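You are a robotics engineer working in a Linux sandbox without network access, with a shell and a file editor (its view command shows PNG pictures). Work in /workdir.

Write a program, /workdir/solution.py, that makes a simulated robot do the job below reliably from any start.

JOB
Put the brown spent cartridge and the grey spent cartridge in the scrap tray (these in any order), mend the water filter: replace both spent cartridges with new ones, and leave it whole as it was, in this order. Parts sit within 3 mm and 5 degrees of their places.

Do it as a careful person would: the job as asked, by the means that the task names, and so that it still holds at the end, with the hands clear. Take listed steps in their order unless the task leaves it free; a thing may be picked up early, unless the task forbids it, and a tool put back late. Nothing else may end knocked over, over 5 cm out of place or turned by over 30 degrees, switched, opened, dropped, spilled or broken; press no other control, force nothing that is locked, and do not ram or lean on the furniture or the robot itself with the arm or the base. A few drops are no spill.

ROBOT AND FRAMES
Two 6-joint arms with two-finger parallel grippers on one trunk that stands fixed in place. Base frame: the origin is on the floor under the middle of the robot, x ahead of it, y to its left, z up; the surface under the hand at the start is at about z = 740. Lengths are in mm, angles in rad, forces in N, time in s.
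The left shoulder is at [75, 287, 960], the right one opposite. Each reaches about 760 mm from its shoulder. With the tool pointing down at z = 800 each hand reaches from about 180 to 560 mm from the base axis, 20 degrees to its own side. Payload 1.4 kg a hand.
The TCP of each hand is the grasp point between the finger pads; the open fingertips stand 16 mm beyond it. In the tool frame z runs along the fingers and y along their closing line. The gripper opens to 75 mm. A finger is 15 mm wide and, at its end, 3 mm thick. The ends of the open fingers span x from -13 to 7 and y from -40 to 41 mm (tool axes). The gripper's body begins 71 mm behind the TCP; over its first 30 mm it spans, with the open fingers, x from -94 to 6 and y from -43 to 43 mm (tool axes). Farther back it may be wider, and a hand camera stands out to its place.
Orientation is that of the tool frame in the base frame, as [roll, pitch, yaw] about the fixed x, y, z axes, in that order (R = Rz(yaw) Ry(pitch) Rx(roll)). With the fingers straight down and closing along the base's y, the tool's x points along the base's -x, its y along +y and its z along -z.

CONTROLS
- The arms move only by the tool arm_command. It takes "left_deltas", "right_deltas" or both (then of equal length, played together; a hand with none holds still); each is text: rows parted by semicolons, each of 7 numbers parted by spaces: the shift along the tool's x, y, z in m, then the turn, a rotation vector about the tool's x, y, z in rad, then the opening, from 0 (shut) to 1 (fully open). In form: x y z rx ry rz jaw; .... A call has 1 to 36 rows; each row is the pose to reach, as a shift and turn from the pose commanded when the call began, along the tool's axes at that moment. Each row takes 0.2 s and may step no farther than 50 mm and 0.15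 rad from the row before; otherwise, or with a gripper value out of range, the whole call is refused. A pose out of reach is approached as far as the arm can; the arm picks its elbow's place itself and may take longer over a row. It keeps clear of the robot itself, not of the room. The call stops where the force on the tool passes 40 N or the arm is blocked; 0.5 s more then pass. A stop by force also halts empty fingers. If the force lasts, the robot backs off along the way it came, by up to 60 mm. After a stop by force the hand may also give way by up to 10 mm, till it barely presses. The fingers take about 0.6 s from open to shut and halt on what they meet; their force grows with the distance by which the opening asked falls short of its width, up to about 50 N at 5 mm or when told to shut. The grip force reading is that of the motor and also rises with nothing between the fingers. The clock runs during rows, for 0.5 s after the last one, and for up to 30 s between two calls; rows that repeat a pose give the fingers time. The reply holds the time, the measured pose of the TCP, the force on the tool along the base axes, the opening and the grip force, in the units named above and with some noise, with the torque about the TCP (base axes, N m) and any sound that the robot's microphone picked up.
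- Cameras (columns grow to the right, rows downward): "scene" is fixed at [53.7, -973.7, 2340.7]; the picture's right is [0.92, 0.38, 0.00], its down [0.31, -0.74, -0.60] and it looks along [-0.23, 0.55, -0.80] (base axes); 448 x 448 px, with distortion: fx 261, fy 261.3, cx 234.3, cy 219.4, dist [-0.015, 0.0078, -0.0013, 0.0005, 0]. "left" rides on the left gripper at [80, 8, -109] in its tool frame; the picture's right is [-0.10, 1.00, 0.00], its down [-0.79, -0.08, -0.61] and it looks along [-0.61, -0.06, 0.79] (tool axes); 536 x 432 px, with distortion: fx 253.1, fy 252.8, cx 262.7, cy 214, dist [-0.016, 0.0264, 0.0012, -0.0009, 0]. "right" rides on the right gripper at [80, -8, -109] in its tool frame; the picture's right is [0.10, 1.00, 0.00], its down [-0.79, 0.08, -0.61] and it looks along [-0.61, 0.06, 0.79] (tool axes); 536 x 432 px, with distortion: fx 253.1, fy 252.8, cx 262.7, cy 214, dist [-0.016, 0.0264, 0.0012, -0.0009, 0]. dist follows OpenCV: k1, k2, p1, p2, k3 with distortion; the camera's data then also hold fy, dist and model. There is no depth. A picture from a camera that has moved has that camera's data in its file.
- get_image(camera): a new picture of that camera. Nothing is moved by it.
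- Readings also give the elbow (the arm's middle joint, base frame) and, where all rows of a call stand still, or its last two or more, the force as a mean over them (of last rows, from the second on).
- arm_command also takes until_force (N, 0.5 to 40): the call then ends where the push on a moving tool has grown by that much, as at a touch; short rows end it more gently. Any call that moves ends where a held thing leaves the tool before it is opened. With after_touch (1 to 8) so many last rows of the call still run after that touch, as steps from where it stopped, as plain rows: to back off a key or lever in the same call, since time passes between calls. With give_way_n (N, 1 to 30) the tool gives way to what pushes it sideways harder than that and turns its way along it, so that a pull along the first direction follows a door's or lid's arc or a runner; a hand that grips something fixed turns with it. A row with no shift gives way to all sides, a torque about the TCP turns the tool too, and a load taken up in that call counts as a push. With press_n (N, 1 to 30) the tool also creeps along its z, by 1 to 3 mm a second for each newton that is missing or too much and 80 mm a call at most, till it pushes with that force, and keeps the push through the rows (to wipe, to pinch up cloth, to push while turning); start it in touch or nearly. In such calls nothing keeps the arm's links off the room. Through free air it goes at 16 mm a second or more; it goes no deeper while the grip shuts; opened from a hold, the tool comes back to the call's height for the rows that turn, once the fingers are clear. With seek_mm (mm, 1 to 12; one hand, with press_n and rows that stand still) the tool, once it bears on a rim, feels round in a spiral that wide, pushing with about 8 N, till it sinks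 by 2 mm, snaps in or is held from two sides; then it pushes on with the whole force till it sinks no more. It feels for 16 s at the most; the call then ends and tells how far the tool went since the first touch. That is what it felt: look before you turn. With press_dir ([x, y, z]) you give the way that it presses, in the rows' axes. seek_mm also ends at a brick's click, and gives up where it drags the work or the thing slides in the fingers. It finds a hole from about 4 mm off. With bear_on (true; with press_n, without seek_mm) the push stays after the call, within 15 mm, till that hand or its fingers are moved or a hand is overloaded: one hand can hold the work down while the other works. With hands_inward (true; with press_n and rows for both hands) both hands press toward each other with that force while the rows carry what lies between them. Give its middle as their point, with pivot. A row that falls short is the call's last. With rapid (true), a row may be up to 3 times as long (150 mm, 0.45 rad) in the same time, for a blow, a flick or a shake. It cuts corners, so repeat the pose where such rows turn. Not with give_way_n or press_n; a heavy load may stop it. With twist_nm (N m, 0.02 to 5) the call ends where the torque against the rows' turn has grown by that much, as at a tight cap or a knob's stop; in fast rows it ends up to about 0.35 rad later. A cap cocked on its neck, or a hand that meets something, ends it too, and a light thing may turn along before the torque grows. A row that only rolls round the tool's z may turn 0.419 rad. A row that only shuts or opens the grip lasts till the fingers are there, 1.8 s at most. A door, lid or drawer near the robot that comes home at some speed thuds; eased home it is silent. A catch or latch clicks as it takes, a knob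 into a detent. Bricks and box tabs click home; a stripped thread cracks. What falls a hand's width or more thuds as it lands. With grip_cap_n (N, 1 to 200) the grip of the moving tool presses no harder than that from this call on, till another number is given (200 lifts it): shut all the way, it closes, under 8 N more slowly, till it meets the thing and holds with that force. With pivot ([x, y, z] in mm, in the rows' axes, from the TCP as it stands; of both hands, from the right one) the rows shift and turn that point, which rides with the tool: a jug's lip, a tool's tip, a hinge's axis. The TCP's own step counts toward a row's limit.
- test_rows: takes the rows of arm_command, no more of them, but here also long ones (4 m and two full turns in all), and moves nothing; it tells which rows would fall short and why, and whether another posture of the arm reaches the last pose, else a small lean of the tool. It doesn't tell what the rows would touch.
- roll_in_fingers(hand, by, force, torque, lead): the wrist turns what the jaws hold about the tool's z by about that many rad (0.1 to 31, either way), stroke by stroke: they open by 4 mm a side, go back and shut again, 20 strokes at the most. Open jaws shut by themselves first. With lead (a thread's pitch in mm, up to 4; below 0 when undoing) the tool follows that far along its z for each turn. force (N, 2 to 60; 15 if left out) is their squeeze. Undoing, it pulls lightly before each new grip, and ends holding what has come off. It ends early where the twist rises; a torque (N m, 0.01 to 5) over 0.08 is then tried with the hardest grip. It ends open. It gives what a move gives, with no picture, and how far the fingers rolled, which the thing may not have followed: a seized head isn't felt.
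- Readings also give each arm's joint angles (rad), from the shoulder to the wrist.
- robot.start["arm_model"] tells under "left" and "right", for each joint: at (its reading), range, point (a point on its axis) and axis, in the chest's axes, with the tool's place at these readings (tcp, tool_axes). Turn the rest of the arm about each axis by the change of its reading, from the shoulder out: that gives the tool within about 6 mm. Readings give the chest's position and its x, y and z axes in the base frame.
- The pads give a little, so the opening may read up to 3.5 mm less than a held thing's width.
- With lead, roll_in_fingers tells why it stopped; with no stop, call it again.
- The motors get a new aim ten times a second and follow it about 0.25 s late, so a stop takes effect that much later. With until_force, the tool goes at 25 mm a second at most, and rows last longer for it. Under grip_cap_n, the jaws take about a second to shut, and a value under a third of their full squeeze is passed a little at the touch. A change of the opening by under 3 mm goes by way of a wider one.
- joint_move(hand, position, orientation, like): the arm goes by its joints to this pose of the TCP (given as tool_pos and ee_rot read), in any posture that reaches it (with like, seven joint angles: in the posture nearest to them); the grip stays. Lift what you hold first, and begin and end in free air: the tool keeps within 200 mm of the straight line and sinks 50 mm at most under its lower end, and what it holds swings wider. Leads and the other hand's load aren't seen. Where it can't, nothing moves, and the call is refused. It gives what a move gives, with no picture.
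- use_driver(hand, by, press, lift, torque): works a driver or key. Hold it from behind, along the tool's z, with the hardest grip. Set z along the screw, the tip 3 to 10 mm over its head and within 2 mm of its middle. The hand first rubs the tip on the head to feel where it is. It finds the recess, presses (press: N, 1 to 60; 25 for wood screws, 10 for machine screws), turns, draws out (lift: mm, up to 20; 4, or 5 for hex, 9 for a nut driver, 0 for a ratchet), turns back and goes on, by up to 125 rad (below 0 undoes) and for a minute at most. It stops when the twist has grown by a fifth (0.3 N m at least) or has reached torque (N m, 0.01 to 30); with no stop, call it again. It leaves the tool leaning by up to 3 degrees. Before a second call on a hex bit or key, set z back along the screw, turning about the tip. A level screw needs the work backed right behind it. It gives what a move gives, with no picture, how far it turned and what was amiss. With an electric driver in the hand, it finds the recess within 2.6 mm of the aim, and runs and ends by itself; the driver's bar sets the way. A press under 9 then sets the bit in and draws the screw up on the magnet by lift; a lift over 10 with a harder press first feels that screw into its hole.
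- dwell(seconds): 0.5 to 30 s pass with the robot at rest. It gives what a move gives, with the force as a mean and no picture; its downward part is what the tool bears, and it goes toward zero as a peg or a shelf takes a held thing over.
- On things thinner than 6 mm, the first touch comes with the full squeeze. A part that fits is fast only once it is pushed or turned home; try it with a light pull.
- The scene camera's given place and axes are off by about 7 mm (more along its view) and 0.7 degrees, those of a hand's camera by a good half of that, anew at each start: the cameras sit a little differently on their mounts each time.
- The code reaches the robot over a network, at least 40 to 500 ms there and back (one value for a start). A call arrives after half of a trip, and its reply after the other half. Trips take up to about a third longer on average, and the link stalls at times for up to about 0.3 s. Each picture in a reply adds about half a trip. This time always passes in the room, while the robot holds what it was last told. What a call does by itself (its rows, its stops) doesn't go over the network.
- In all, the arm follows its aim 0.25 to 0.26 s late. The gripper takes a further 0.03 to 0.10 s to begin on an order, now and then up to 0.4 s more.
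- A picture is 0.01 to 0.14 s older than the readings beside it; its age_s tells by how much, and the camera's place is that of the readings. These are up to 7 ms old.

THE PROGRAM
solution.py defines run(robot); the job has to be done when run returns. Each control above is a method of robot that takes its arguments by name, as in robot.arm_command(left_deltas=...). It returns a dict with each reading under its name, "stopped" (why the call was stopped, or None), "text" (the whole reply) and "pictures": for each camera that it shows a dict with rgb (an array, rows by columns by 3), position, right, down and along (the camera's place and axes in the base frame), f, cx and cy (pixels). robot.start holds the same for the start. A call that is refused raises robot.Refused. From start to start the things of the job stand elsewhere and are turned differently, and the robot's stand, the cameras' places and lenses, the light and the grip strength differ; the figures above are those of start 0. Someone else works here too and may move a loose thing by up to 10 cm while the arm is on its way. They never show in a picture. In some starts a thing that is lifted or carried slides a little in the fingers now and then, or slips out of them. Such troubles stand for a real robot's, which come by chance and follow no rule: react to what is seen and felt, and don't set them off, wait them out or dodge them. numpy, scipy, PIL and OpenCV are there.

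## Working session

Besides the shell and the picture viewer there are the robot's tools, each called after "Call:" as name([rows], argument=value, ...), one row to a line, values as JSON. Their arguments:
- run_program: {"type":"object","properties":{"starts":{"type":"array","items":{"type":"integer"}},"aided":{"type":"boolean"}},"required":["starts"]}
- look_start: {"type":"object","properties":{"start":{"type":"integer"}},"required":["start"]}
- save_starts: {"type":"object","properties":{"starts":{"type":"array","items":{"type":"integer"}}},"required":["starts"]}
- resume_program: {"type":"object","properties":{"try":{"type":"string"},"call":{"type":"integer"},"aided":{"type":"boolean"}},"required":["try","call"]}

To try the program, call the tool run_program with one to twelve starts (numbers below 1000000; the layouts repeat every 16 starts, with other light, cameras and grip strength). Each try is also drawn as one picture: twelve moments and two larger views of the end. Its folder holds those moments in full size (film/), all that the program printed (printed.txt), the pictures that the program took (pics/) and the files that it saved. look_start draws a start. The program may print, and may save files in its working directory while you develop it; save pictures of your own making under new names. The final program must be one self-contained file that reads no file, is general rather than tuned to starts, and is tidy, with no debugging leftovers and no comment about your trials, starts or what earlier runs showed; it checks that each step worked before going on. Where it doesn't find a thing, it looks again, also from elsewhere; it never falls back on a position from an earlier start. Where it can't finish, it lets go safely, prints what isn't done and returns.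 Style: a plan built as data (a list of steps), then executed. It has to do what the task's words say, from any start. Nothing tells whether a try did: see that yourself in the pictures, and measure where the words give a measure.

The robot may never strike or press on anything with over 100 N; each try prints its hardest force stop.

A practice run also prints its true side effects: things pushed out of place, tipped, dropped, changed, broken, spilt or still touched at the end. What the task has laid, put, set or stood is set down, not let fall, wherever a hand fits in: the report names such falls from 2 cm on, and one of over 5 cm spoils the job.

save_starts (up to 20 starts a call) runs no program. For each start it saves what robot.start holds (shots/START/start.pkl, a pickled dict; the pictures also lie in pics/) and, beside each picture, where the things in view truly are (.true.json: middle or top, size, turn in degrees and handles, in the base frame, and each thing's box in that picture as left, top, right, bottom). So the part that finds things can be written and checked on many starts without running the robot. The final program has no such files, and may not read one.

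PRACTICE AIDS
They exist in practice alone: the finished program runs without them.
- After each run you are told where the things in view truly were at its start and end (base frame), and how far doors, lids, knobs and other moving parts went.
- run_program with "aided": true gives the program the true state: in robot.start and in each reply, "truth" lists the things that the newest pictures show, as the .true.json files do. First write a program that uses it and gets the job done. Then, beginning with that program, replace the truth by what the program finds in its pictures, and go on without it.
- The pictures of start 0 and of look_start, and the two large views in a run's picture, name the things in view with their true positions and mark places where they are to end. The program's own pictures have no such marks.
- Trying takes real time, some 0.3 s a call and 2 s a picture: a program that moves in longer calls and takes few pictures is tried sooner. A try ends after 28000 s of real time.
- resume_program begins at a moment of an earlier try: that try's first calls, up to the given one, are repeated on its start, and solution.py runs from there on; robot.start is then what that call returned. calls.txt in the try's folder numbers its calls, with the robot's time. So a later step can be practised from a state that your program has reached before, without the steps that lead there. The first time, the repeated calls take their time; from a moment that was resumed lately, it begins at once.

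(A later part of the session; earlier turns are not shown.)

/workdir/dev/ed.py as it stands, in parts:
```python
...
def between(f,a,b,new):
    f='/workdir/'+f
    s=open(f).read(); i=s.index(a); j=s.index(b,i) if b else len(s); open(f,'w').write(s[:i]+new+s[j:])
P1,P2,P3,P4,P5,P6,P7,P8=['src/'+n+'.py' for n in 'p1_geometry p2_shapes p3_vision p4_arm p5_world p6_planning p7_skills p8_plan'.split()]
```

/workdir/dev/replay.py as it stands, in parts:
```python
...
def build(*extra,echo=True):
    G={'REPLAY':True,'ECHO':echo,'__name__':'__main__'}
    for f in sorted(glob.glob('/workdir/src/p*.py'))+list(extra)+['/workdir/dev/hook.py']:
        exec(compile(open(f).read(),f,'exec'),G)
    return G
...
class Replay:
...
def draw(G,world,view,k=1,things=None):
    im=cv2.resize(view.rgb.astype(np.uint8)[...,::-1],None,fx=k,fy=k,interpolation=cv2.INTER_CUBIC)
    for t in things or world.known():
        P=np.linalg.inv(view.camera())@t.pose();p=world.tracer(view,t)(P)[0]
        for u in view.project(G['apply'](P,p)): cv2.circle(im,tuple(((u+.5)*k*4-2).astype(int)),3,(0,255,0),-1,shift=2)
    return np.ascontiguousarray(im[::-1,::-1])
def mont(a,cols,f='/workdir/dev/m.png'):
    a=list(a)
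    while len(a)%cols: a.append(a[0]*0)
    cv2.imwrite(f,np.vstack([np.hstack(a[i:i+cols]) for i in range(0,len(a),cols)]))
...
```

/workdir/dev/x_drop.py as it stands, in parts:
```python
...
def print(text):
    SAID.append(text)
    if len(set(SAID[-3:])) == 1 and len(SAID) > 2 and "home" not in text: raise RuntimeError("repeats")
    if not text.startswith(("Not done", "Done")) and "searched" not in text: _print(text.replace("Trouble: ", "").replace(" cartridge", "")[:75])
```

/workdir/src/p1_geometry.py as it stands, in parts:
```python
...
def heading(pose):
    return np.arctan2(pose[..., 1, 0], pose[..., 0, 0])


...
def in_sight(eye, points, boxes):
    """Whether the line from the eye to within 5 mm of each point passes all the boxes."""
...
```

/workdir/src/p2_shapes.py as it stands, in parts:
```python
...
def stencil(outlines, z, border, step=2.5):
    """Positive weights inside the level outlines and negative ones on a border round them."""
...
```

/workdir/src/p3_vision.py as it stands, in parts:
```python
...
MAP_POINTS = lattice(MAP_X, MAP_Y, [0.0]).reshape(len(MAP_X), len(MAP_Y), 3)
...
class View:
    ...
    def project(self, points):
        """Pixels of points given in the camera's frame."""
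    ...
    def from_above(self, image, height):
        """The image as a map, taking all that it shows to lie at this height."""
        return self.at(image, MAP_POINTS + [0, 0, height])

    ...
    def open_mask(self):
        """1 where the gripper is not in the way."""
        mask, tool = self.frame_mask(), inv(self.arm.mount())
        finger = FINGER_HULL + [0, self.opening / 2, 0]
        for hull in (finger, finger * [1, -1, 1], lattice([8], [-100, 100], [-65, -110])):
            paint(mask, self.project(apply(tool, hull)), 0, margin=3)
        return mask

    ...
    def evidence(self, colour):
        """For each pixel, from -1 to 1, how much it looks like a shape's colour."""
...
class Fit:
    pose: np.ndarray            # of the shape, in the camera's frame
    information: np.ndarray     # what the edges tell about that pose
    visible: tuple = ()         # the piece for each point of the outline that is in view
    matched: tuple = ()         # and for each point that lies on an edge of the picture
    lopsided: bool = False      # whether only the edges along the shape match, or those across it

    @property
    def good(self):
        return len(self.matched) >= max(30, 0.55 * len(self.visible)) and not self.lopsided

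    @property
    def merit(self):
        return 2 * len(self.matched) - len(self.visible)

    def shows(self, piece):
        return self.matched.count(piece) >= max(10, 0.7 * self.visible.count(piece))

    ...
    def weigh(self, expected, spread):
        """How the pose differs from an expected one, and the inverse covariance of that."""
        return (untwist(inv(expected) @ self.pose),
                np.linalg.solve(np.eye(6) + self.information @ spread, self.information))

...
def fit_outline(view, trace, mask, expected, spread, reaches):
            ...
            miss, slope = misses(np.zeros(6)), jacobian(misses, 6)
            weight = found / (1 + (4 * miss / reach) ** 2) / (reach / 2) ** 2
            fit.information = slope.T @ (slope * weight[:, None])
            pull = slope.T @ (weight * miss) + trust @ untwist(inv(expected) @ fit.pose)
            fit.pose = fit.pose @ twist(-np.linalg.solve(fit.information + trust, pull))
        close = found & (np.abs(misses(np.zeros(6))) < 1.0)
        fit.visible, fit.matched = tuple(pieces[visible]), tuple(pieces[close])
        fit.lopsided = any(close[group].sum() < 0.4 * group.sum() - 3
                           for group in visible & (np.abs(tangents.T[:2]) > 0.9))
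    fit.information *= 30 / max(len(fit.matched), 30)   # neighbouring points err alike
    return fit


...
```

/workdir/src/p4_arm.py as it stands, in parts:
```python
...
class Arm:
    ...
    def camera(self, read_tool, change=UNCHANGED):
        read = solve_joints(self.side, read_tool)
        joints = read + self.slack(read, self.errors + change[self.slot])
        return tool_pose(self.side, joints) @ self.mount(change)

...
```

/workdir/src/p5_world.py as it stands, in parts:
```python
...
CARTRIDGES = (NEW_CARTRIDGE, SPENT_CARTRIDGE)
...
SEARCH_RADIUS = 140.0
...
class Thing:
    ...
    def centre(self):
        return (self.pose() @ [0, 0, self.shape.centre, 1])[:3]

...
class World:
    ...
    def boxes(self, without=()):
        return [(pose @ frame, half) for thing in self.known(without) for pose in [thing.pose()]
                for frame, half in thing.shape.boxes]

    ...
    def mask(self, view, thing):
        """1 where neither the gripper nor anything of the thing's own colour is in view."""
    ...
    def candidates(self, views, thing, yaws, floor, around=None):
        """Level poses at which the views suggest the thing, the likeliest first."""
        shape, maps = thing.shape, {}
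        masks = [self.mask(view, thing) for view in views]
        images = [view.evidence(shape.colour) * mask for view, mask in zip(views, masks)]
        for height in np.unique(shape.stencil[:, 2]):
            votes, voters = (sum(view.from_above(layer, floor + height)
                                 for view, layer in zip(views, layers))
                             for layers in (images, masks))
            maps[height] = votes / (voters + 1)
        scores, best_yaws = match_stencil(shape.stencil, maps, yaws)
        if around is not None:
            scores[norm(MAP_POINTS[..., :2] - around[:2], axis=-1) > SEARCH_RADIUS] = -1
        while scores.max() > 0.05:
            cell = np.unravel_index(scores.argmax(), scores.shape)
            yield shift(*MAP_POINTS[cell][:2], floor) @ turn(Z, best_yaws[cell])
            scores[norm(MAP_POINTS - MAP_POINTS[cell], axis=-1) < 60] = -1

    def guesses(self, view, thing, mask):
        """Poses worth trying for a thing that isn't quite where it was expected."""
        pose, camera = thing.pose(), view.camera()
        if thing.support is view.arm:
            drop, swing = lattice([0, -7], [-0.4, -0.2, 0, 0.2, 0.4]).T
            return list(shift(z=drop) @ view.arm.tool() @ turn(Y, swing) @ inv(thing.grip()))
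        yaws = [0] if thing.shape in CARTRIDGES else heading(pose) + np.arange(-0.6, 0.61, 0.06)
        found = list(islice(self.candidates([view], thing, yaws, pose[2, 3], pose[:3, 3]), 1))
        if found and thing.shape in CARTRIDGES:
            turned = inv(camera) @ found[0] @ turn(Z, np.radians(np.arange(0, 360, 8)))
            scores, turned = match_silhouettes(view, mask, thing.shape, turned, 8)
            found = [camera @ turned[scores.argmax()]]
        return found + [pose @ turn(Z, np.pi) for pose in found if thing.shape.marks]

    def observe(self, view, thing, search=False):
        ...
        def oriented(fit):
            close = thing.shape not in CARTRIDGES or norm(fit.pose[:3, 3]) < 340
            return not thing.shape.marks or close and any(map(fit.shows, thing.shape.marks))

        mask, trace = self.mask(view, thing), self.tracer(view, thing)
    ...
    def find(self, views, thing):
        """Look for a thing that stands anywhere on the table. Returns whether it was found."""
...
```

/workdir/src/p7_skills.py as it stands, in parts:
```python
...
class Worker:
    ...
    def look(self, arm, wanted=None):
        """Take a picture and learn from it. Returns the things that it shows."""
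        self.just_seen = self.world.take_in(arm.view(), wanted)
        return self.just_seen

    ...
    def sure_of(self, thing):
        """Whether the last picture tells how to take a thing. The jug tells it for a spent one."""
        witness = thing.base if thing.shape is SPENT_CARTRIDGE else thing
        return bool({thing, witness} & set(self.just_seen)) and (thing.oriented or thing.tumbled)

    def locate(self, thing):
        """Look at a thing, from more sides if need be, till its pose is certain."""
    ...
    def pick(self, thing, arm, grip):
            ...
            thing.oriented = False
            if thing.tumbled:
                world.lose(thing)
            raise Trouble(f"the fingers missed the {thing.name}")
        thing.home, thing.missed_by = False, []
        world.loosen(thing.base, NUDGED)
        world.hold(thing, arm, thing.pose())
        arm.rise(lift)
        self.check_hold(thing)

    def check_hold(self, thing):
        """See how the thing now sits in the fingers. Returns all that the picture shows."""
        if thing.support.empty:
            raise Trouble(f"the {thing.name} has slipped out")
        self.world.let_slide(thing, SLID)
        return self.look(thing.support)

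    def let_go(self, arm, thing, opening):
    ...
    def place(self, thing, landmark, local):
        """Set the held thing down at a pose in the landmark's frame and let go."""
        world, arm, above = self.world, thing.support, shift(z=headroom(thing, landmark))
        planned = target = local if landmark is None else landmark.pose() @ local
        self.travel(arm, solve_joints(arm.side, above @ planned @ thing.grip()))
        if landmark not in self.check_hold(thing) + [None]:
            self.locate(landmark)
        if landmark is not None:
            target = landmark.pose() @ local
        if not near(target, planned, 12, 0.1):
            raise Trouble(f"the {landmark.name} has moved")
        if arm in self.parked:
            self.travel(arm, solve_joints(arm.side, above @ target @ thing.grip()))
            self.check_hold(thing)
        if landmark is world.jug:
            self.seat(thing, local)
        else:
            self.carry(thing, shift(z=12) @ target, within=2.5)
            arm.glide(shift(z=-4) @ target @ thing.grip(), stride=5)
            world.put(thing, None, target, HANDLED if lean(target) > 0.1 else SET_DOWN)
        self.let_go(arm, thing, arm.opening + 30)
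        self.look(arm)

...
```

View /workdir/dev/m.png

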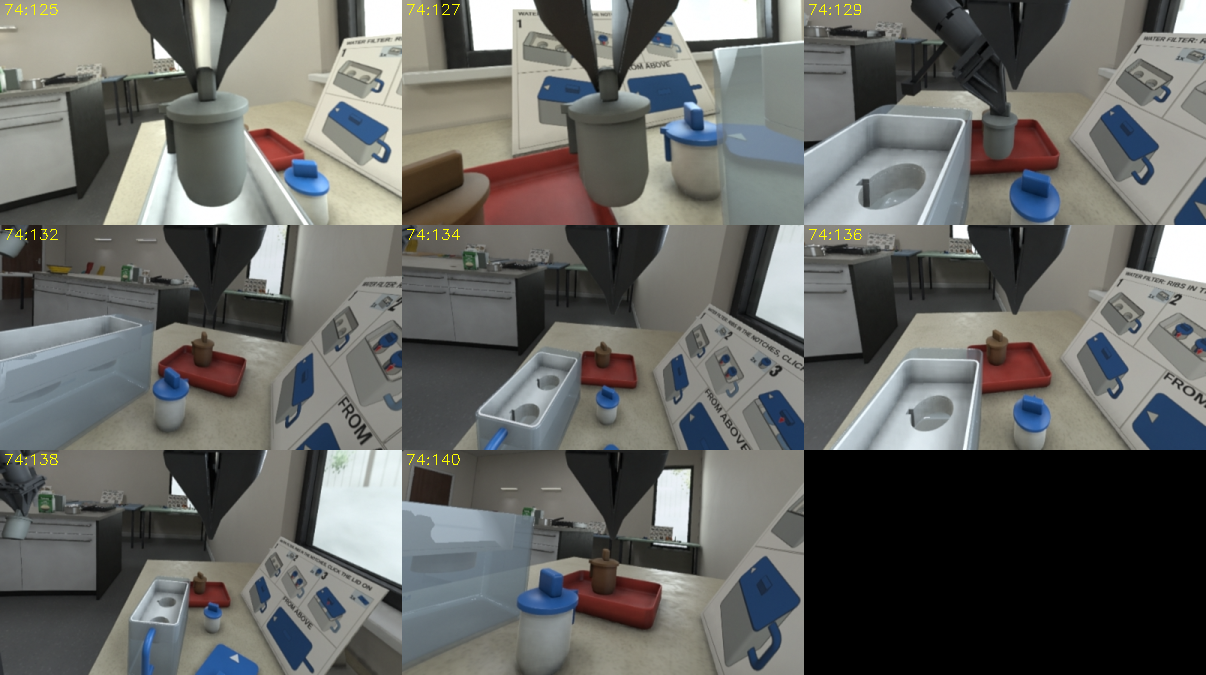

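```bash
cd /workdir/dev && cat replay.py; cat hook.py; ls
```

```text
"""replay a logged try offline: from replay import *; G=build(); rb=Replay('010_start1')"""
import glob,pickle,sys,numpy as np,cv2
def build(*extra,echo=True):
    G={'REPLAY':True,'ECHO':echo,'__name__':'__main__'}
    for f in sorted(glob.glob('/workdir/src/p*.py'))+list(extra)+['/workdir/dev/hook.py']:
        exec(compile(open(f).read(),f,'exec'),G)
    return G
class End(BaseException): pass
class Replay:
    class Refused(Exception): pass
    def __init__(s,run,stop=None):
        s.log=pickle.load(open(glob.glob(f'/workdir/runs/{run}/log.pkl')[0],'rb'));s.start=s.log[0][2];s.i=0;s.stop=stop or len(s.log)-1
    def __getattr__(s,name):
        def call(**k):
            s.i+=1
            if s.i>s.stop: raise End()
            if s.log[s.i][0]!=name: print('DIVERGED',s.i,name);raise End()
            return s.log[s.i][2]
        return call
def draw(G,world,view,k=1,things=None):
    im=cv2.resize(view.rgb.astype(np.uint8)[...,::-1],None,fx=k,fy=k,interpolation=cv2.INTER_CUBIC)
    for t in things or world.known():
        P=np.linalg.inv(view.camera())@t.pose();p=world.tracer(view,t)(P)[0]
        for u in view.project(G['apply'](P,p)): cv2.circle(im,tuple(((u+.5)*k*4-2).astype(int)),3,(0,255,0),-1,shift=2)
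    return np.ascontiguousarray(im[::-1,::-1])
def mont(a,cols,f='/workdir/dev/m.png'):
    a=list(a)
    while len(a)%cols: a.append(a[0]*0)
    cv2.imwrite(f,np.vstack([np.hstack(a[i:i+cols]) for i in range(0,len(a),cols)]))
def plan(G,world,views):
    M=G['MAP_POINTS'];a=[];
    for v in views:
        m=(v.from_above(v.open_mask(),740)>.99)&G['in_sight'](v.camera()[:3,3],M+[0,0,745],world.boxes()+G['TRUNK']);c=np.dstack([v.from_above(c,740) for c in cv2.split(v.rgb)[::-1]]);c[~m]=np.nan;a.append(c)
    import warnings;warnings.simplefilter('ignore')
    im=np.nan_to_num(np.nanmedian(a,0)).astype(np.uint8)
    im[abs(G['distance_to'](world.boxes()+G['TRUNK'],M+[0,0,765]))<3]=(0,0,255)
    if world.table_edges is not None: im[abs(world.inland(M[...,:2]))<3]=(0,255,0)
    return np.ascontiguousarray(im[::-1,::-1])


# ======== development hook
import pickle, time, traceback, sys
np.set_printoptions(precision=1, suppress=True, linewidth=200)
LOG, NOTES = [], []
def note(*a):
    NOTES.append(f"[{len(LOG)-1}] " + " ".join(str(x) for x in a))
    if globals().get("ECHO"): print(NOTES[-1])
class Proxy:
    def __init__(s, robot):
        s.r, s.start, s.Refused = robot, robot.start, robot.Refused
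        LOG.append(("start", {}, robot.start))
    def __getattr__(s, name):
        def call(**k):
            r = getattr(s.r, name)(**k); LOG.append((name, k, r))
            if r.get("heard") or r.get("stopped"): note("  HEARD", r.get("heard"), "STOPPED", r.get("stopped"))
            return r
        return call
TRUE_NAME = {JUG: ("filter jug", (24.5, 0, 71)), LID: ("jug lid", (0, 0, 18.5)), TRAY: ("scrap tray", (0, 0, 15)), SHEET: ("leaflet", (0, 93, 133)),
             NEW_CARTRIDGE: ("new cartridge", (0, -3, 43)), SPENT_CARTRIDGE: ("spent cartridge", (0, -3, 43))}
TRUTH = {}
def describe(thing):
    for n, k, r in LOG[-40:]:
        ts = [t for t in r.get("truth", []) if "centre" in t]
        if n in ("get_image", "start"):
            for name in {t["name"] for t in ts}:
                new = [t for t in ts if t["name"] == name]
                TRUTH[name] = new + [t for t in TRUTH.get(name, []) if all(norm(np.subtract(t["centre"], u["centre"])) > 45 for u in new)][:2]
    name, c = TRUE_NAME[thing.shape]; P = thing.pose(); p = (P @ [*c, 1])[:3]; yaw = np.degrees(heading(P))
    s = f"{thing.name[:11]} {p} {yaw:.1f} lean {np.degrees(lean(P)):.1f}"
    ts = [t for k, v in TRUTH.items() if name in k for t in v]
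    if ts:
        t = min(ts, key=lambda t: norm(p - t["centre"])); m = 180 if thing.shape is TRAY else 360
        s += f" | err {p - t['centre']} {(yaw - t['yaw'] + m / 2) % m - m / 2:.1f} tilt {t['tilt']}"
    return s
def wrap(owner, name, before=None, after=None):
    f = owner[name] if isinstance(owner, dict) else getattr(owner, name)
    def g(*a, **k):
        if before: before(*a, **k)
        r = f(*a, **k)
        if after: after(r, *a, **k)
        return r
    if isinstance(owner, dict): owner[name] = g
    else: setattr(owner, name, g)
LAST = {}
wrap(World, "correct", before=lambda s, fit, e, sl, sp: LAST.update(fit=fit, d2=(lambda d, w: d @ w @ d)(*fit.weigh(e, sp))))
wrap(World, "observe", after=lambda r, s, v, t, *a, **k: note("    see", v.arm.name[0], (f"{len(LAST['fit'].matched)}/{len(LAST['fit'].visible)} d{norm(LAST['fit'].pose[:3,3]):.0f} x{LAST['d2']:.0f} o{int(t.oriented)}" if r else "NO"), describe(t)))
wrap(World, "relocate", after=lambda r, s, t, *a: note("  RELOCATED", describe(t)))
wrap(World, "find", after=lambda r, s, v, t: note("find", t.name, r))
wrap(World, "observe_fingers", after=lambda r, s, v: note("  fingers", v.arm.name, v.arm.errors[8:11]))
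def _glided(r, arm, tool, *a, **k):
    note("    glide", arm.name[0], tool[:3, 3], "miss", arm.miss(tool), np.degrees(untwist(arm.tool() @ inv(tool))[3:]), "F", np.array(LOG[-1][2][arm.name + "_contact_force"]), "w", arm.opening)
wrap(Arm, "glide", after=_glided)
wrap(Worker, "pick", before=lambda s, t, arm, g: note("PICK", arm.name, t.name, f"w{g.width:.0f} tilt {np.degrees(np.pi - lean(g.tool)):.0f} head {np.degrees(heading(g.tool)):.0f} t={LOG[-2][2].get('t')}"))
wrap(Worker, "place", before=lambda s, t, g, p: note("PLACE", t.support.name, t.name, g and g.name, p[:3, 3], f"lean {np.degrees(lean(p)):.0f}"))
def _stroked(r, s, thing, seat, *a, **k):
    arm = thing.support; t = arm.robot.get_image(camera=arm.name).get("truth") if globals().get("STROKE_PICS") else None
    d = untwist(inv(s.world.jug.pose() @ seat) @ thing.pose())
    note("    stroke", d[:3], np.degrees(d[3:]), "F", np.array(LOG[-2 if t else -1][2].get(arm.name + "_mean force", 0)), describe(thing) if t else "")
wrap(Worker, "stroke", after=_stroked)
wrap(Worker, "locate", before=lambda s, t, *a, **k: note("LOCATE", t.name))
wrap(Worker, "search", before=lambda s, t: note("SEARCH", t.name))
wrap(World, "make_out", before=lambda s, v, t: note("MAKEOUT at", t.centre(), len(v)), after=lambda r, s, v, t: note("MAKEOUT", r))
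wrap(World, "fit_views", after=lambda r, s, v, t, p: note("    fitv", r[0], (r[1] @ [0, 0, 43, 1])[:3], r[1][:3, 2] * 10, r[1][:3, 1] * 10))
wrap(Worker, "__init__", after=lambda r, s, robot: LAST.update(worker=s))
wrap(globals(), "best_hold", after=lambda r, w, t, g: note("  best_hold", round(r[0], 1), r[1] and r[1].name, len(g.local)))
wrap(Trouble, "__init__", before=lambda s, *a: note("TROUBLE", *a))
_run = run
def run(robot):
    t0 = time.process_time()
    try: _run(Proxy(robot))
    except Exception: note(traceback.format_exc()); print(NOTES[-1].strip().split("\n")[-1])
    finally:
        note("cpu", round(time.process_time() - t0))
        if not globals().get("REPLAY"):
            pickle.dump(LOG, open("log.pkl", "wb")); open("notes.txt", "w").write("\n".join(NOTES) + "\n")
base0.py
cal.pkl
cal0.py
car0.py
cases
crop.py
drops.py
e1.py
e2.py
e3.py
e4.py
e5.py
e6.py
ed.py
env0.py
fin0.py
fr.py
grid.py
hook.py
kin0.py
lags.pkl
lay.py
layouts.pkl
lid0.py
lid1.py
lidposes.pkl
m.png
m_left.png
m_right.png
m_scene.png
mc.py
mk_resume.py
mk_spin.py
mont.py
moves.py
pic.py
pics.py
q.py
replay.py
rim0.py
rim1.py
slips.py
snap.py
spin.pkl
stiff.py
t_all.py
t_case.py
t_col.py
t_ev.py
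t_find.py
t_grip.py
t_lag.py
t_or.py
t_or2.py
t_pat.py
t_plan.py
t_spin.py
t_tmp.py
vis0.py
x_base.py
x_drop.py
x_lid.py
x_probe.py
x_quiet.py
x_resume.py
x_survey.py
```

```bash
cd /workdir/dev && cat > t_tray.py <<'E'
from replay import *
run=sys.argv[1];lo,hi=int(sys.argv[2]),int(sys.argv[3]);name=sys.argv[4]
G=build(*sys.argv[5:],echo=False);rb=Replay(run,hi)
W=G['World'];_o=W.observe;_f=G['fit_outline'];S={};ims=[]
def fit(view,trace,mask,e,sp,re):
    f=_f(view,trace,mask,e,sp,re)
    if S.get('on'):
        d,w=f.weigh(e,sp);print('   ',rb.i,len(f.matched),len(f.visible),'lop',f.lopsided,'d2 %.0f'%(d@w@d),d[:3].round(),'dist %.0f'%np.linalg.norm(e[:3,3]))
    return f
G['fit_outline']=fit
def obs(s,v,t,search=False):
    S['on']=t.name==name and rb.i>=lo
    r=_o(s,v,t,search)
    if S['on']:
        print(rb.i,r);im=draw(G,s,v,3,[t]);u=v.project(G['apply'](np.linalg.inv(v.camera()),t.centre()[None]))[0]
        u=(np.array([535,431])-u)*3;ims.append(cv2.getRectSubPix(im,(420,300),tuple(map(float,u))))
    S['on']=False
    return r
W.observe=obs
G['Worker'].stand_back=lambda s:None
try:G['run'](rb)
except End:pass
mont(ims[:12],3)
E
time OMP_NUM_THREADS=1 python3 t_tray.py 045_start74 125 150 tray x_drop.py
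```

```text
practice drop
    125 22 36 lop False d2 1 [-3.  1. -0.] dist 509
    125 27 39 lop False d2 0 [-1. 16. -0.] dist 518
125 False
    127 37 63 lop True d2 2 [ 1.  0. -2.] dist 219
127 False
    129 27 91 lop False d2 1 [-1.  1. -1.] dist 424
    129 27 94 lop False d2 0 [-6.  5. -0.] dist 425
129 False
    132 21 68 lop True d2 4 [-5. -0. -2.] dist 499
    132 28 68 lop False d2 0 [-1.  5. -0.] dist 497
132 False
    134 22 56 lop False d2 0 [-0.  1. -1.] dist 693
    134 13 53 lop True d2 1 [ -8. -11.   0.] dist 698
134 False
    136 27 71 lop False d2 1 [-1.  1.  1.] dist 506
    136 26 64 lop False d2 1 [ 1. 11.  3.] dist 514
136 False
    138 18 39 lop False d2 0 [-0.  1. -1.] dist 836
    138 16 33 lop False d2 0 [ 1.  6. -0.] dist 838
138 False
    140 23 86 lop True d2 4 [-5. -1. -0.] dist 359
    140 33 87 lop False d2 0 [-1.  2.  0.] dist 356
140 False
    150 22 39 lop False d2 0 [-2.  3. -0.] dist 676
    150 17 38 lop False d2 1 [25.  8. -0.] dist 690
150 False
    150 17 54 lop True d2 0 [1. 8. 0.] dist 680
    150 16 54 lop True d2 0 [-15.  13.   0.] dist 682
150 False
    150 24 60 lop False d2 0 [-2. 14. -0.] dist 748
    150 25 60 lop False d2 0 [-6.  7. -1.] dist 745
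150 False
    150 19 23 lop False d2 0 [ 1.  3. -0.] dist 732
    150 9 22 lop False d2 0 [ 0.  4. -0.] dist 753
150 False
    150 13 58 lop True d2 0 [-1. 15. -0.] dist 688
    150 10 38 lop True d2 0 [-3. 12. -0.] dist 682
150 False
    150 8 52 lop True d2 0 [-0. 10.  0.] dist 698
    150 22 40 lop False d2 0 [ 9.  6. -0.] dist 681
150 False
    150 17 65 lop True d2 1 [-6. 17. -0.] dist 754
    150 24 60 lop False d2 0 [-2.  7. -0.] dist 742
150 False
    150 18 31 lop False d2 0 [-0.  9. -0.] dist 757
    150 9 19 lop False d2 0 [ 0.  4. -0.] dist 753
150 False
the tray is nowhere to be seen
real	0m57.171s
user	0m55.763s
sys	0m0.426s
```

View /workdir/dev/m.png

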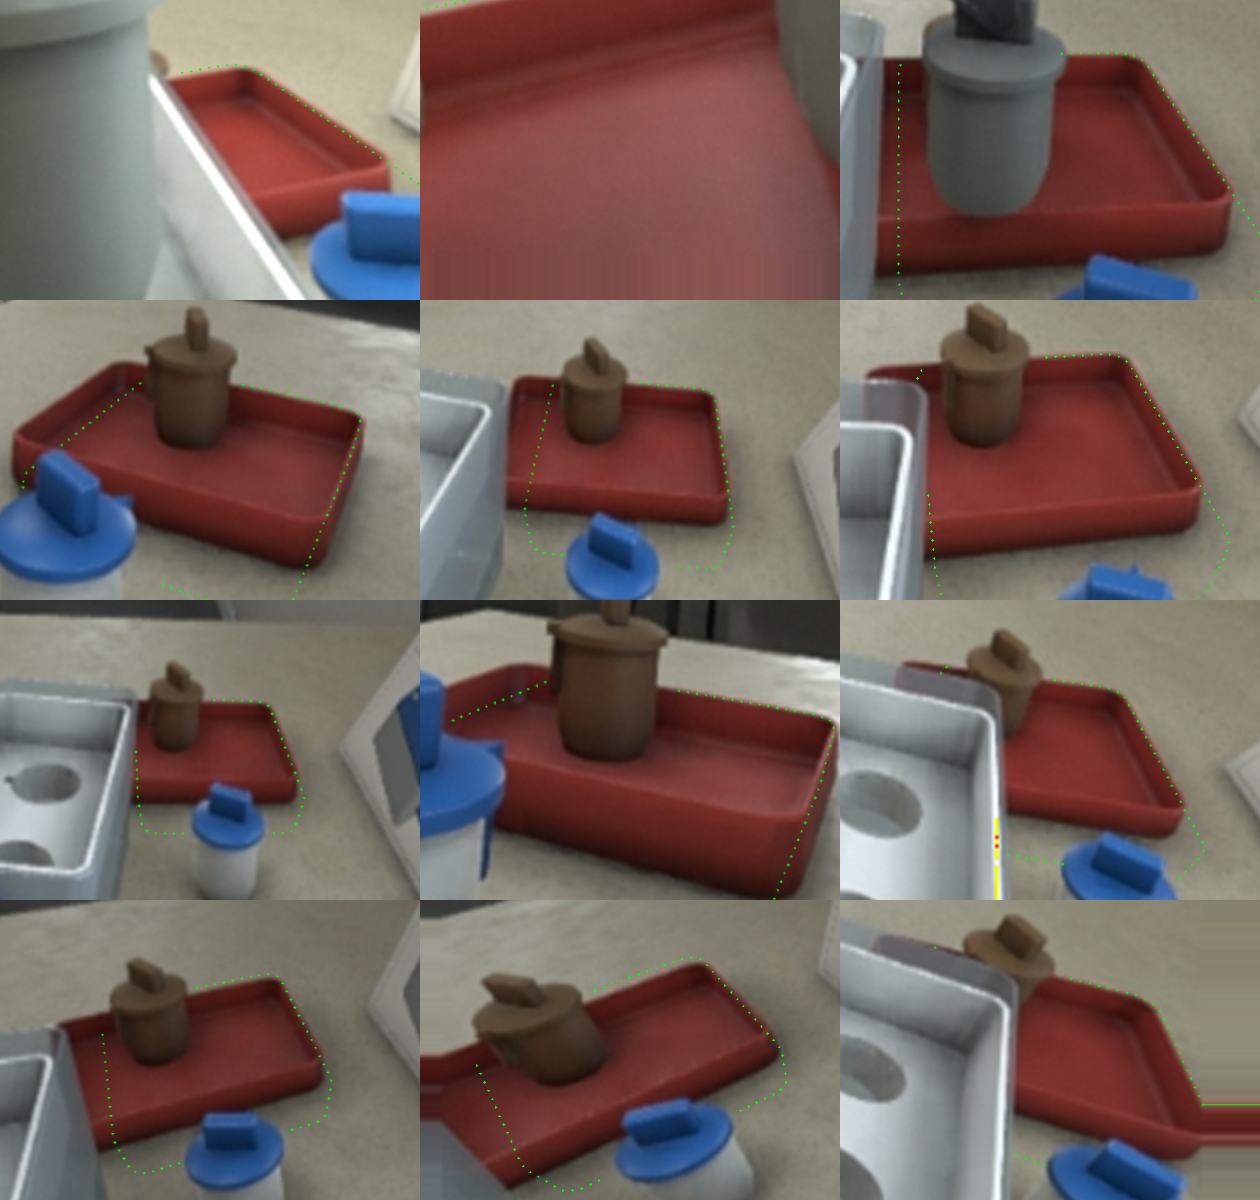

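```bash
cd /workdir/dev && OMP_NUM_THREADS=1 python3 t_tray.py 045_start74 0 27 tray x_drop.py; cat t_find.py; cd ../runs; for r in 03[5-9]_* 04*; do grep -m1 -B1 "find tray" $r/notes.txt | head -1 | sed "s/.*| err/$r/; s/tilt.*//" ; done | awk '{v=$NF; if (v>6||v<-6) print}'
```

```text
    25 30 52 lop False d2 0 [ 1. -0.  0.] dist 658
25 True
    25 31 45 lop False d2 0 [-0.  1. -0.] dist 659
25 True
    25 33 49 lop False d2 0 [-2.  1.  0.] dist 700
25 True
    25 34 58 lop False d2 0 [ 2.  1. -1.] dist 711
25 True
    25 25 50 lop False d2 2 [-4.  3. -3.] dist 717
    25 24 49 lop False d2 1 [  9. -28.   0.] dist 726
25 False
    25 31 77 lop False d2 3 [-2.  5. -4.] dist 740
    25 30 79 lop False d2 0 [-8. 13.  0.] dist 738
25 False
    25 24 50 lop False d2 2 [-4.  3. -3.] dist 760
    25 35 45 lop False d2 12 [ 13. -13.  -3.] dist 771
25 False
    25 13 27 lop False d2 0 [13. -6.  0.] dist 775
    25 11 29 lop False d2 0 [-0. 13. -0.] dist 748
25 False
    25 23 50 lop False d2 0 [ 8. -5.  0.] dist 822
    25 25 50 lop False d2 1 [  4. -32.   0.] dist 798
25 False
    27 35 56 lop False d2 1 [ 3. 24. -0.] dist 595
27 True
from replay import *
import time,io,contextlib
def one(run,echo=False):
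    G=build(echo=echo);L=Replay(run).log;w=G['Worker'](G['Proxy'](Replay(run))).world;vs=[];M=G['MAP_POINTS']
    G['LOG'].extend(L[1:26]);middle=(np.abs(M[..., :2] - [500, 0]) < [180, 250]).all(-1)
    for arm in w.arms:
        arm.opening=0;a=[G['View'](arm,r['pictures'][arm.name]) for n,k,r in L[1:30] if n=='get_image' and k['camera']==arm.name][:5];vs+=a
        arm.table_colour=G['table_colour'](np.hstack([[v.from_above(c,740)[middle&(v.from_above(v.open_mask(),740)>.99)] for c in cv2.split(v.rgb)] for v in a]).T)
    miss=[t.name for t in [w.lid,w.tray,w.sheet,*w.cartridges[2:]] if not w.find(vs,t)]
    if not miss: w.map_table(vs)
    def err(t):
        d=G['describe'](t)
        if 'err' not in d: return '?'
        v=d.split('| err')[-1].split('tilt')[0].replace('[',' ').replace(']',' ').split();return '%.0f'%np.hypot(float(v[0]),float(v[1]))+('/%.0f'%float(v[3]) if 'new' not in t.name else '')
    print(run,miss or '',' '.join(err(t) for t in w.known() if 'spent' not in t.name and t.name!='jug'),'NO',sum('NO' in n for n in G['NOTES']),'R',sum('RELOC' in n for n in G['NOTES']),flush=True)
    return G,w,vs
if __name__=='__main__':
    if len(sys.argv)==2:
        G,W,vs=one(sys.argv[1],True);mont([cv2.resize(draw(G,W,v)[130:],(500,282)) for v in vs]+[cv2.resize(plan(G,W,vs),(500,282))],3)
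    else:
        for r in sys.argv[1:]: one(r)grep: 038_start41/notes.txt: No such file or directory
```

View /workdir/dev/m.png

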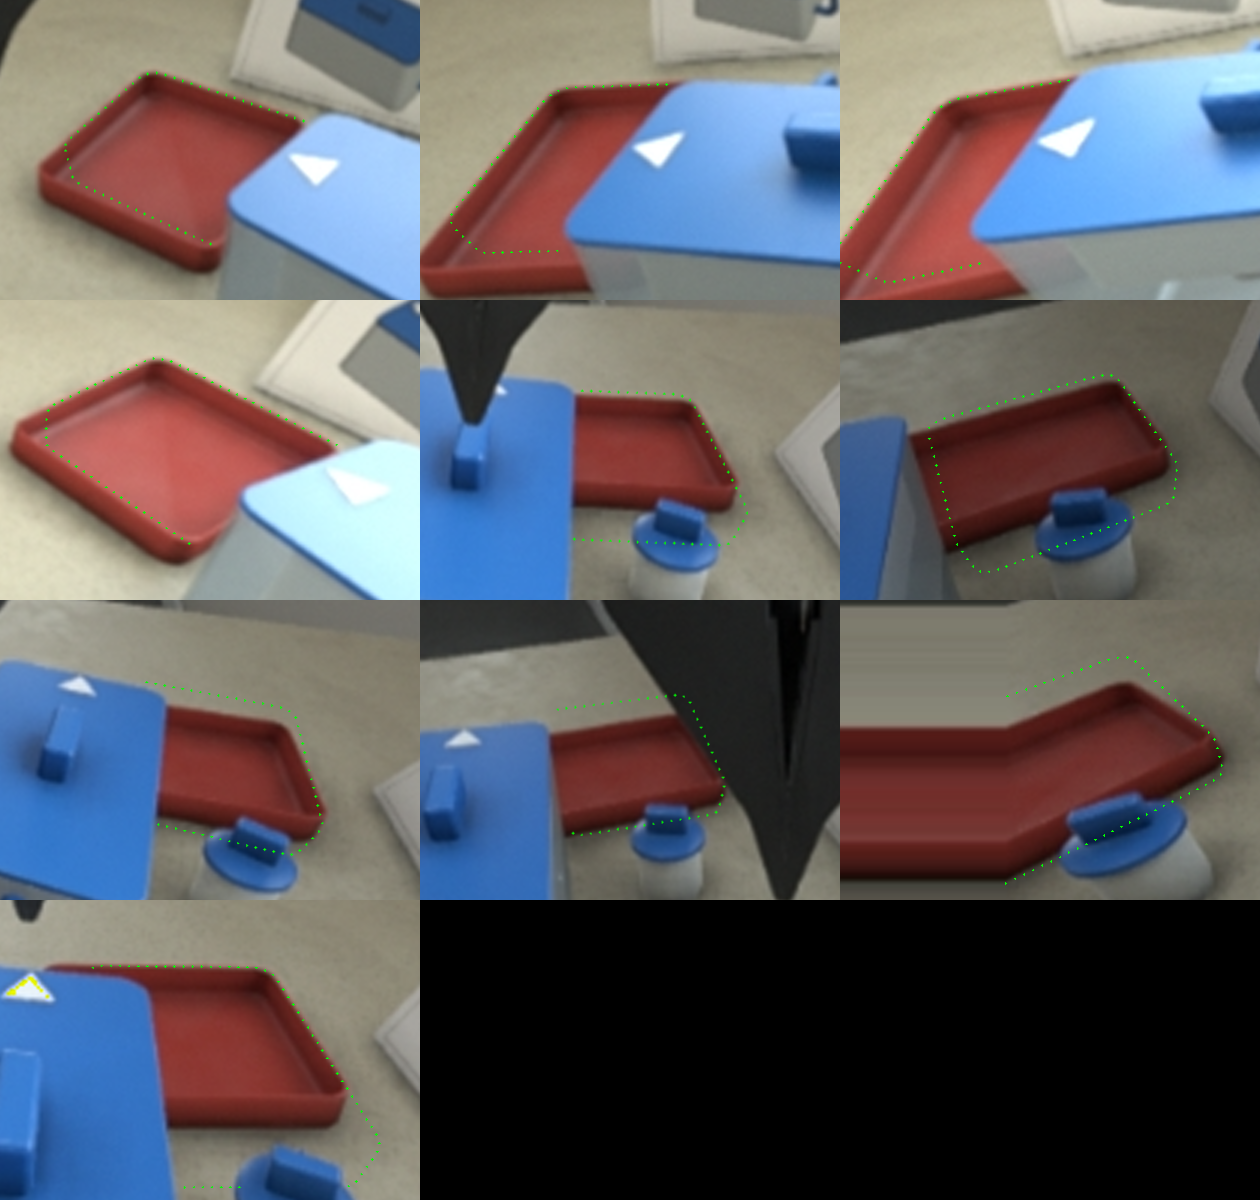

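```bash
cd /workdir/dev && cp -r ../src /tmp/src_045 && cat ed.py && cat > t_margin.py <<'E'
from replay import *
import os
def one(run):
    G=build(echo=False);L=Replay(run).log;w=G['Worker'](G['Proxy'](Replay(run))).world;vs=[];M=G['MAP_POINTS']
    G['LOG'].extend(L[1:26]);middle=(np.abs(M[..., :2] - [500, 0]) < [180, 250]).all(-1)
    for arm in w.arms:
        arm.opening=0;a=[G['View'](arm,r['pictures'][arm.name]) for n,k,r in L[1:30] if n=='get_image' and k['camera']==arm.name][:5];vs+=a
        arm.table_colour=G['table_colour'](np.hstack([[v.from_above(c,740)[middle&(v.from_above(v.open_mask(),740)>.99)] for c in cv2.split(v.rgb)] for v in a]).T)
    w.find(vs,w.lid)
    T=[t for n,k,r in L[:26] for t in r.get('truth',[]) if 'tray' in t['name']]
    if not T: return
    yaw=np.radians(T[0]['yaw']);out=[]
    for sub in (vs,vs[:5],vs[5:]):
      for occ in (0,1):
        votes=voters=0
        for v in sub:
            m=w.mask(v,w.tray);s=G['in_sight'](v.camera()[:3,3],M+[0,0,768],w.boxes()) if occ else 1
            votes=votes+s*v.from_above(v.evidence('red')*m,768);voters=voters+s*v.from_above(m,768)
        sc=[G['match_stencil'](w.tray.shape.stencil,{28:(votes/(voters+1)).astype(np.float32)},yaw+q+np.arange(-.3,.31,.1))[0].max() for q in (0,np.pi/2)]
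        out.append('%.2f/%+.0f'%(sc[0],100*(sc[0]/sc[1]-1)))
    print(run,*out,flush=True)
for r in sys.argv[1:]: one(os.path.basename(r))
E
export OMP_NUM_THREADS=1; (python3 t_margin.py ../runs/044_* > /tmp/a.txt &  python3 t_margin.py ../runs/045_* > /tmp/b.txt; wait); cat /tmp/a.txt /tmp/b.txt
```

```text
def sub(f,a,b,n=1):
    f='/workdir/'+f
    s=open(f).read(); assert s.count(a)==n,(f,s.count(a),a); open(f,'w').write(s.replace(a,b))
def between(f,a,b,new):
    f='/workdir/'+f
    s=open(f).read(); i=s.index(a); j=s.index(b,i) if b else len(s); open(f,'w').write(s[:i]+new+s[j:])
P1,P2,P3,P4,P5,P6,P7,P8=['src/'+n+'.py' for n in 'p1_geometry p2_shapes p3_vision p4_arm p5_world p6_planning p7_skills p8_plan'.split()]
044_start57 0.60/+49 0.60/+49 0.45/+41 0.45/+41 0.55/+46 0.55/+46
044_start58 0.39/+7 0.62/+10 0.40/+91 0.56/+31 0.37/-22 0.50/-4
044_start59 0.57/+35 0.57/+36 0.33/+21 0.33/+21 0.51/+19 0.51/+21
044_start60 0.73/+44 0.73/+44 0.67/+62 0.67/+62 0.63/+25 0.63/+25
044_start61 0.56/+52 0.56/+52 0.21/+25 0.21/+25 0.59/+39 0.59/+39
044_start62 0.61/+41 0.61/+41 0.28/+23 0.28/+23 0.60/+32 0.60/+32
044_start63 0.55/+41 0.55/+41 0.39/+20 0.39/+20 0.48/+31 0.48/+31
044_start64 0.58/+46 0.58/+46 0.25/+14 0.25/+14 0.59/+38 0.59/+38
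044_start65 0.56/+22 0.69/+15 0.39/+41 0.56/+41 0.66/+9 0.66/+9
044_start66 0.54/+46 0.55/+46 0.20/+27 0.20/+27 0.56/+36 0.56/+28
044_start67 0.61/+48 0.64/+45 0.68/+39 0.68/+39 0.35/+68 0.39/+33
044_start68 0.53/+44 0.53/+44 0.23/+28 0.23/+28 0.56/+32 0.56/+32
045_start69 0.67/+54 0.67/+54 0.49/+41 0.49/+41 0.61/+51 0.60/+50
045_start70 0.58/+39 0.58/+39 0.52/+41 0.52/+41 0.47/+32 0.47/+32
045_start71 0.56/+40 0.56/+40 0.33/+23 0.33/+23 0.51/+30 0.51/+30
045_start72 0.56/+32 0.56/+32 0.17/+14 0.17/+14 0.57/+29 0.57/+29
045_start73 0.62/+55 0.62/+55 0.47/+41 0.47/+41 0.56/+54 0.56/+54
045_start74 0.26/-7 0.53/+1 0.25/+252 0.42/+26 0.36/-15 0.51/+4
045_start75 0.62/+32 0.62/+33 0.34/+26 0.34/+26 0.57/+17 0.57/+18
045_start76 0.75/+39 0.75/+39 0.71/+56 0.71/+56 0.64/+18 0.64/+18
045_start77 0.61/+47 0.61/+47 0.26/+24 0.26/+24 0.61/+33 0.61/+34
045_start81 0.43/+19 0.57/+15 0.30/+27 0.45/+21 0.56/+16 0.56/+16
```

```bash
cd /workdir/dev && cat > /tmp/e.py <<'E'
from ed import *
sub(P3,'''    lopsided: bool = False      # whether only the edges along the shape match, or those across it
''','''    lopsided: bool = False      # whether only the edges along the shape match, or those across it
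    spanned: bool = False       # whether edges match on two opposite sides
''')
sub(P3,'''                           for group in visible & (np.abs(tangents.T[:2]) > 0.9))
''','''                           for group in visible & (np.abs(tangents.T[:2]) > 0.9))
        fit.spanned = any(min((along > 0.99).sum(), (along < -0.99).sum()) >= 5
                          for along in tangents[close].T[:2])
''')
between(P5,'''        shape, maps = thing.shape, {}
''','''        scores, best_yaws = match_stencil''','''        shape, boxes = thing.shape, self.boxes(without=[thing])
        heights = np.unique(shape.stencil[:, 2])
        cells = np.ones(MAP_POINTS.shape[:2], bool)
        if around is not None:
            cells = norm(MAP_POINTS[..., :2] - around[:2], axis=-1) < SEARCH_RADIUS + shape.radius
        votes, voters = np.zeros((2, len(heights), *cells.shape), np.float32)
        for view in views:
            mask, eye = self.mask(view, thing), view.camera()[:3, 3]
            evidence = view.evidence(shape.colour) * mask
            for vote, voter, height in zip(votes, voters, floor + heights):
                shown = np.zeros(cells.shape, bool)
                shown[cells] = in_sight(eye, MAP_POINTS[cells] + [0, 0, height], boxes)
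                vote += shown * view.from_above(evidence, height)
                voter += shown * view.from_above(mask, height)
        maps = dict(zip(heights, votes / (voters + 1)))
''')
sub(P5,'''        yaws = [0] if thing.shape in CARTRIDGES else heading(pose) + np.arange(-0.6, 0.61, 0.06)
        found = list(islice(self.candidates([view], thing, yaws, pose[2, 3], pose[:3, 3]), 1))
''','''        yaws = [0] if thing.shape in CARTRIDGES else heading(pose) + np.arange(-0.6, 0.61, 0.06)
        found = likeliest(yaws)
        if thing is self.tray:      # a corner of it looks the same a quarter turn on
            found += likeliest(yaws + np.pi / 2)
''')
sub(P5,'''        pose, camera = thing.pose(), view.camera()
        if thing.support is view.arm:
''','''        def likeliest(yaws):
            return list(islice(self.candidates([view], thing, yaws, pose[2, 3], pose[:3, 3]), 1))

        pose, camera = thing.pose(), view.camera()
        if thing.support is view.arm:
''')
sub(P5,'''            close = thing.shape not in CARTRIDGES or norm(fit.pose[:3, 3]) < 340
            return not thing.shape.marks or close and any(map(fit.shows, thing.shape.marks))
''','''            if not thing.shape.marks:
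                return fit.spanned
            close = thing.shape not in CARTRIDGES or norm(fit.pose[:3, 3]) < 340
            return close and any(map(fit.shows, thing.shape.marks))
''')
sub(P7,'''        if landmark not in self.check_hold(thing) + [None]:
            self.locate(landmark)
        if landmark is not None:
            target = landmark.pose() @ local
''','''        self.check_hold(thing)
        if landmark is not None:
            if not self.sure_of(landmark):
                self.locate(landmark)
            target = landmark.pose() @ local
''')
sub(P7,'''        """See how the thing now sits in the fingers. Returns all that the picture shows."""''','''        """See how the thing now sits in the fingers."""''')
sub(P7,'''        return self.look(thing.support)
''','''        self.look(thing.support)
''')
E
PYTHONPATH=. python3 /tmp/e.py; export OMP_NUM_THREADS=1; time python3 t_find.py 045_start74 | grep -i tray; ls -d ../runs/0[34]*/log.pkl | wc -l
```

```text
[25]     see l 56/58 d656 x3 o1 tray [704.7 126.8 754.9] 46.1 lean 0.1
[25]     see l 54/58 d661 x1 o1 tray [704.6 127.  754.8] 46.3 lean 0.1
[25]     see l 53/57 d703 x1 o1 tray [704.8 127.  754.8] 46.3 lean 0.1
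[25]     see l 62/64 d710 x3 o1 tray [704.1 126.1 754.7] 46.3 lean 0.2
[25]     see r 36/43 d734 x3 o1 tray [703.5 125.7 754.7] 46.2 lean 0.2
[25]     see r 50/60 d761 x2 o1 tray [703.2 126.1 754.6] 46.2 lean 0.3
[25]     see r 37/44 d777 x1 o1 tray [703.3 125.8 754.6] 46.2 lean 0.3
[25]     see r NO tray [703.3 125.8 754.6] 46.2 lean 0.3
[25]     see r 36/50 d808 x12 o1 tray [703.3 127.  754.5] 46.1 lean 0.4
[25] find tray True
74
real	0m29.139s
user	0m26.715s
sys	0m0.425s
```

```bash
cd /workdir/dev && export OMP_NUM_THREADS=1; R=($(ls -d ../runs/04*/log.pkl ../runs/03[5679]*/log.pkl | cut -d/ -f3)); echo ${#R[@]}; n=$(( ${#R[@]} / 2 )); (timeout 560 python3 t_find.py ${R[@]:0:n} > /tmp/a.txt 2>&1 & timeout 560 python3 t_find.py ${R[@]:n} > /tmp/b.txt 2>&1; wait); cat /tmp/a.txt /tmp/b.txt | sed 's/_start/:/' | paste - -
```

```text
59
035:10  9/2 ? ? 11 6 NO 6 R 1	035:11  19/-2 15/-2 28/-1 28 25 NO 4 R 0
035:12  11/-2 24/-2 ? 28 22 NO 3 R 1	035:8  14/-2 14/-2 28/-1 27 20 NO 4 R 2
035:9  5/-1 5/-0 ? 11 12 NO 8 R 1	036:32  ? ? ? ? ? NO 5 R 1
036:40  ? ? ? ? ? NO 3 R 3	036:41  ? ? ? ? ? NO 6 R 1
036:42  ? ? ? ? ? NO 6 R 1	036:43  ? ? ? ? ? NO 4 R 0
036:44  ? ? ? ? ? NO 3 R 1	036:45  ? ? ? ? ? NO 0 R 0
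036:46  ? ? ? ? ? NO 0 R 0	036:47  ? ? ? ? ? NO 4 R 1
037:32  7/-0 7/-0 12/-0 9 9 NO 5 R 1	037:41  5/-1 6/-0 ? 12 12 NO 6 R 1
037:43  19/-2 12/-2 28/-2 25 29 NO 4 R 0	Traceback (most recent call last):
  File "/workdir/dev/t_find.py", line 21, in <module>	    for r in sys.argv[1:]: one(r)
                           ~~~^^^	  File "/workdir/dev/t_find.py", line 4, in one
    G=build(echo=echo);L=Replay(run).log;w=G['Worker'](G['Proxy'](Replay(run))).world;vs=[];M=G['MAP_POINTS']	                                           ~~~~~~~~~~~^^^^^^^^^^^^^^^^^^^^^^^^^
  File "/workdir/dev/hook.py", line 41, in g	    r = f(*a, **k)
  File "/workdir/src/p7_skills.py", line 42, in __init__	    self.world = World(robot)
                 ~~~~~^^^^^^^	  File "/workdir/src/p5_world.py", line 95, in __init__
    self.arms = [Arm(robot, name, 14 * n + np.arange(14)) for n, name in enumerate(SIDES)]	                 ~~~^^^^^^^^^^^^^^^^^^^^^^^^^^^^^^^^^^^^^
  File "/workdir/src/p4_arm.py", line 25, in __init__	    self.given_mount = inv(self.read_tool) @ camera_pose(robot.start["pictures"][name])
                                                         ~~~~~~~~~~~~~~~~~~~~~~~^^^^^^	KeyError: 'left'
042:50  4/-0 5/-0 ? 8 12 NO 7 R 1	042:51  6/-1 7/-1 ? 11 11 NO 4 R 0
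042:52  14/1 22/1 22/2 18 21 NO 5 R 0	042:53  8/-1 8/-1 18/-1 16 15 NO 5 R 0
042:54  23/-0 22/-0 ? 24 25 NO 6 R 0	042:55  13/2 16/2 ? 15 16 NO 5 R 0
042:56  13/-2 14/-2 29/-2 27 19 NO 3 R 3	043:55  13/2 15/2 ? 15 16 NO 4 R 0
044:57  4/-1 6/-0 ? 12 12 NO 8 R 1	044:58  8/2 ? ? 11 5 NO 5 R 1
044:59  20/-2 14/-2 28/-2 29 26 NO 4 R 0	044:60  11/-2 22/-1 ? 21 26 NO 2 R 4
044:61  16/-1 15/-1 18/0 17 20 NO 0 R 0	044:62  10/1 14/1 16/1 11 14 NO 2 R 0
044:63  8/-0 13/0 13/1 10 10 NO 4 R 1	044:64  9/-0 8/-1 12/-0 10 11 NO 6 R 0
044:65  5/0 ? 8/-1 8 6 NO 3 R 2	044:66  2/-0 4/-0 ? 7 10 NO 7 R 1
044:67  6/-1 6/-1 ? 10 10 NO 5 R 0	044:68  14/1 22/1 22/2 18 19 NO 6 R 0
045:69  9/-1 10/-1 20/-1 17 17 NO 6 R 0	045:70  23/-0 22/-1 ? 25 26 NO 6 R 3
045:71  14/2 17/2 ? 16 18 NO 4 R 0	045:72  14/-2 15/-2 30/-1 28 20 NO 4 R 1
045:73  4/-2 5/-1 ? 11 11 NO 7 R 1	045:74  9/2 ? ? 13 7 NO 6 R 0
```

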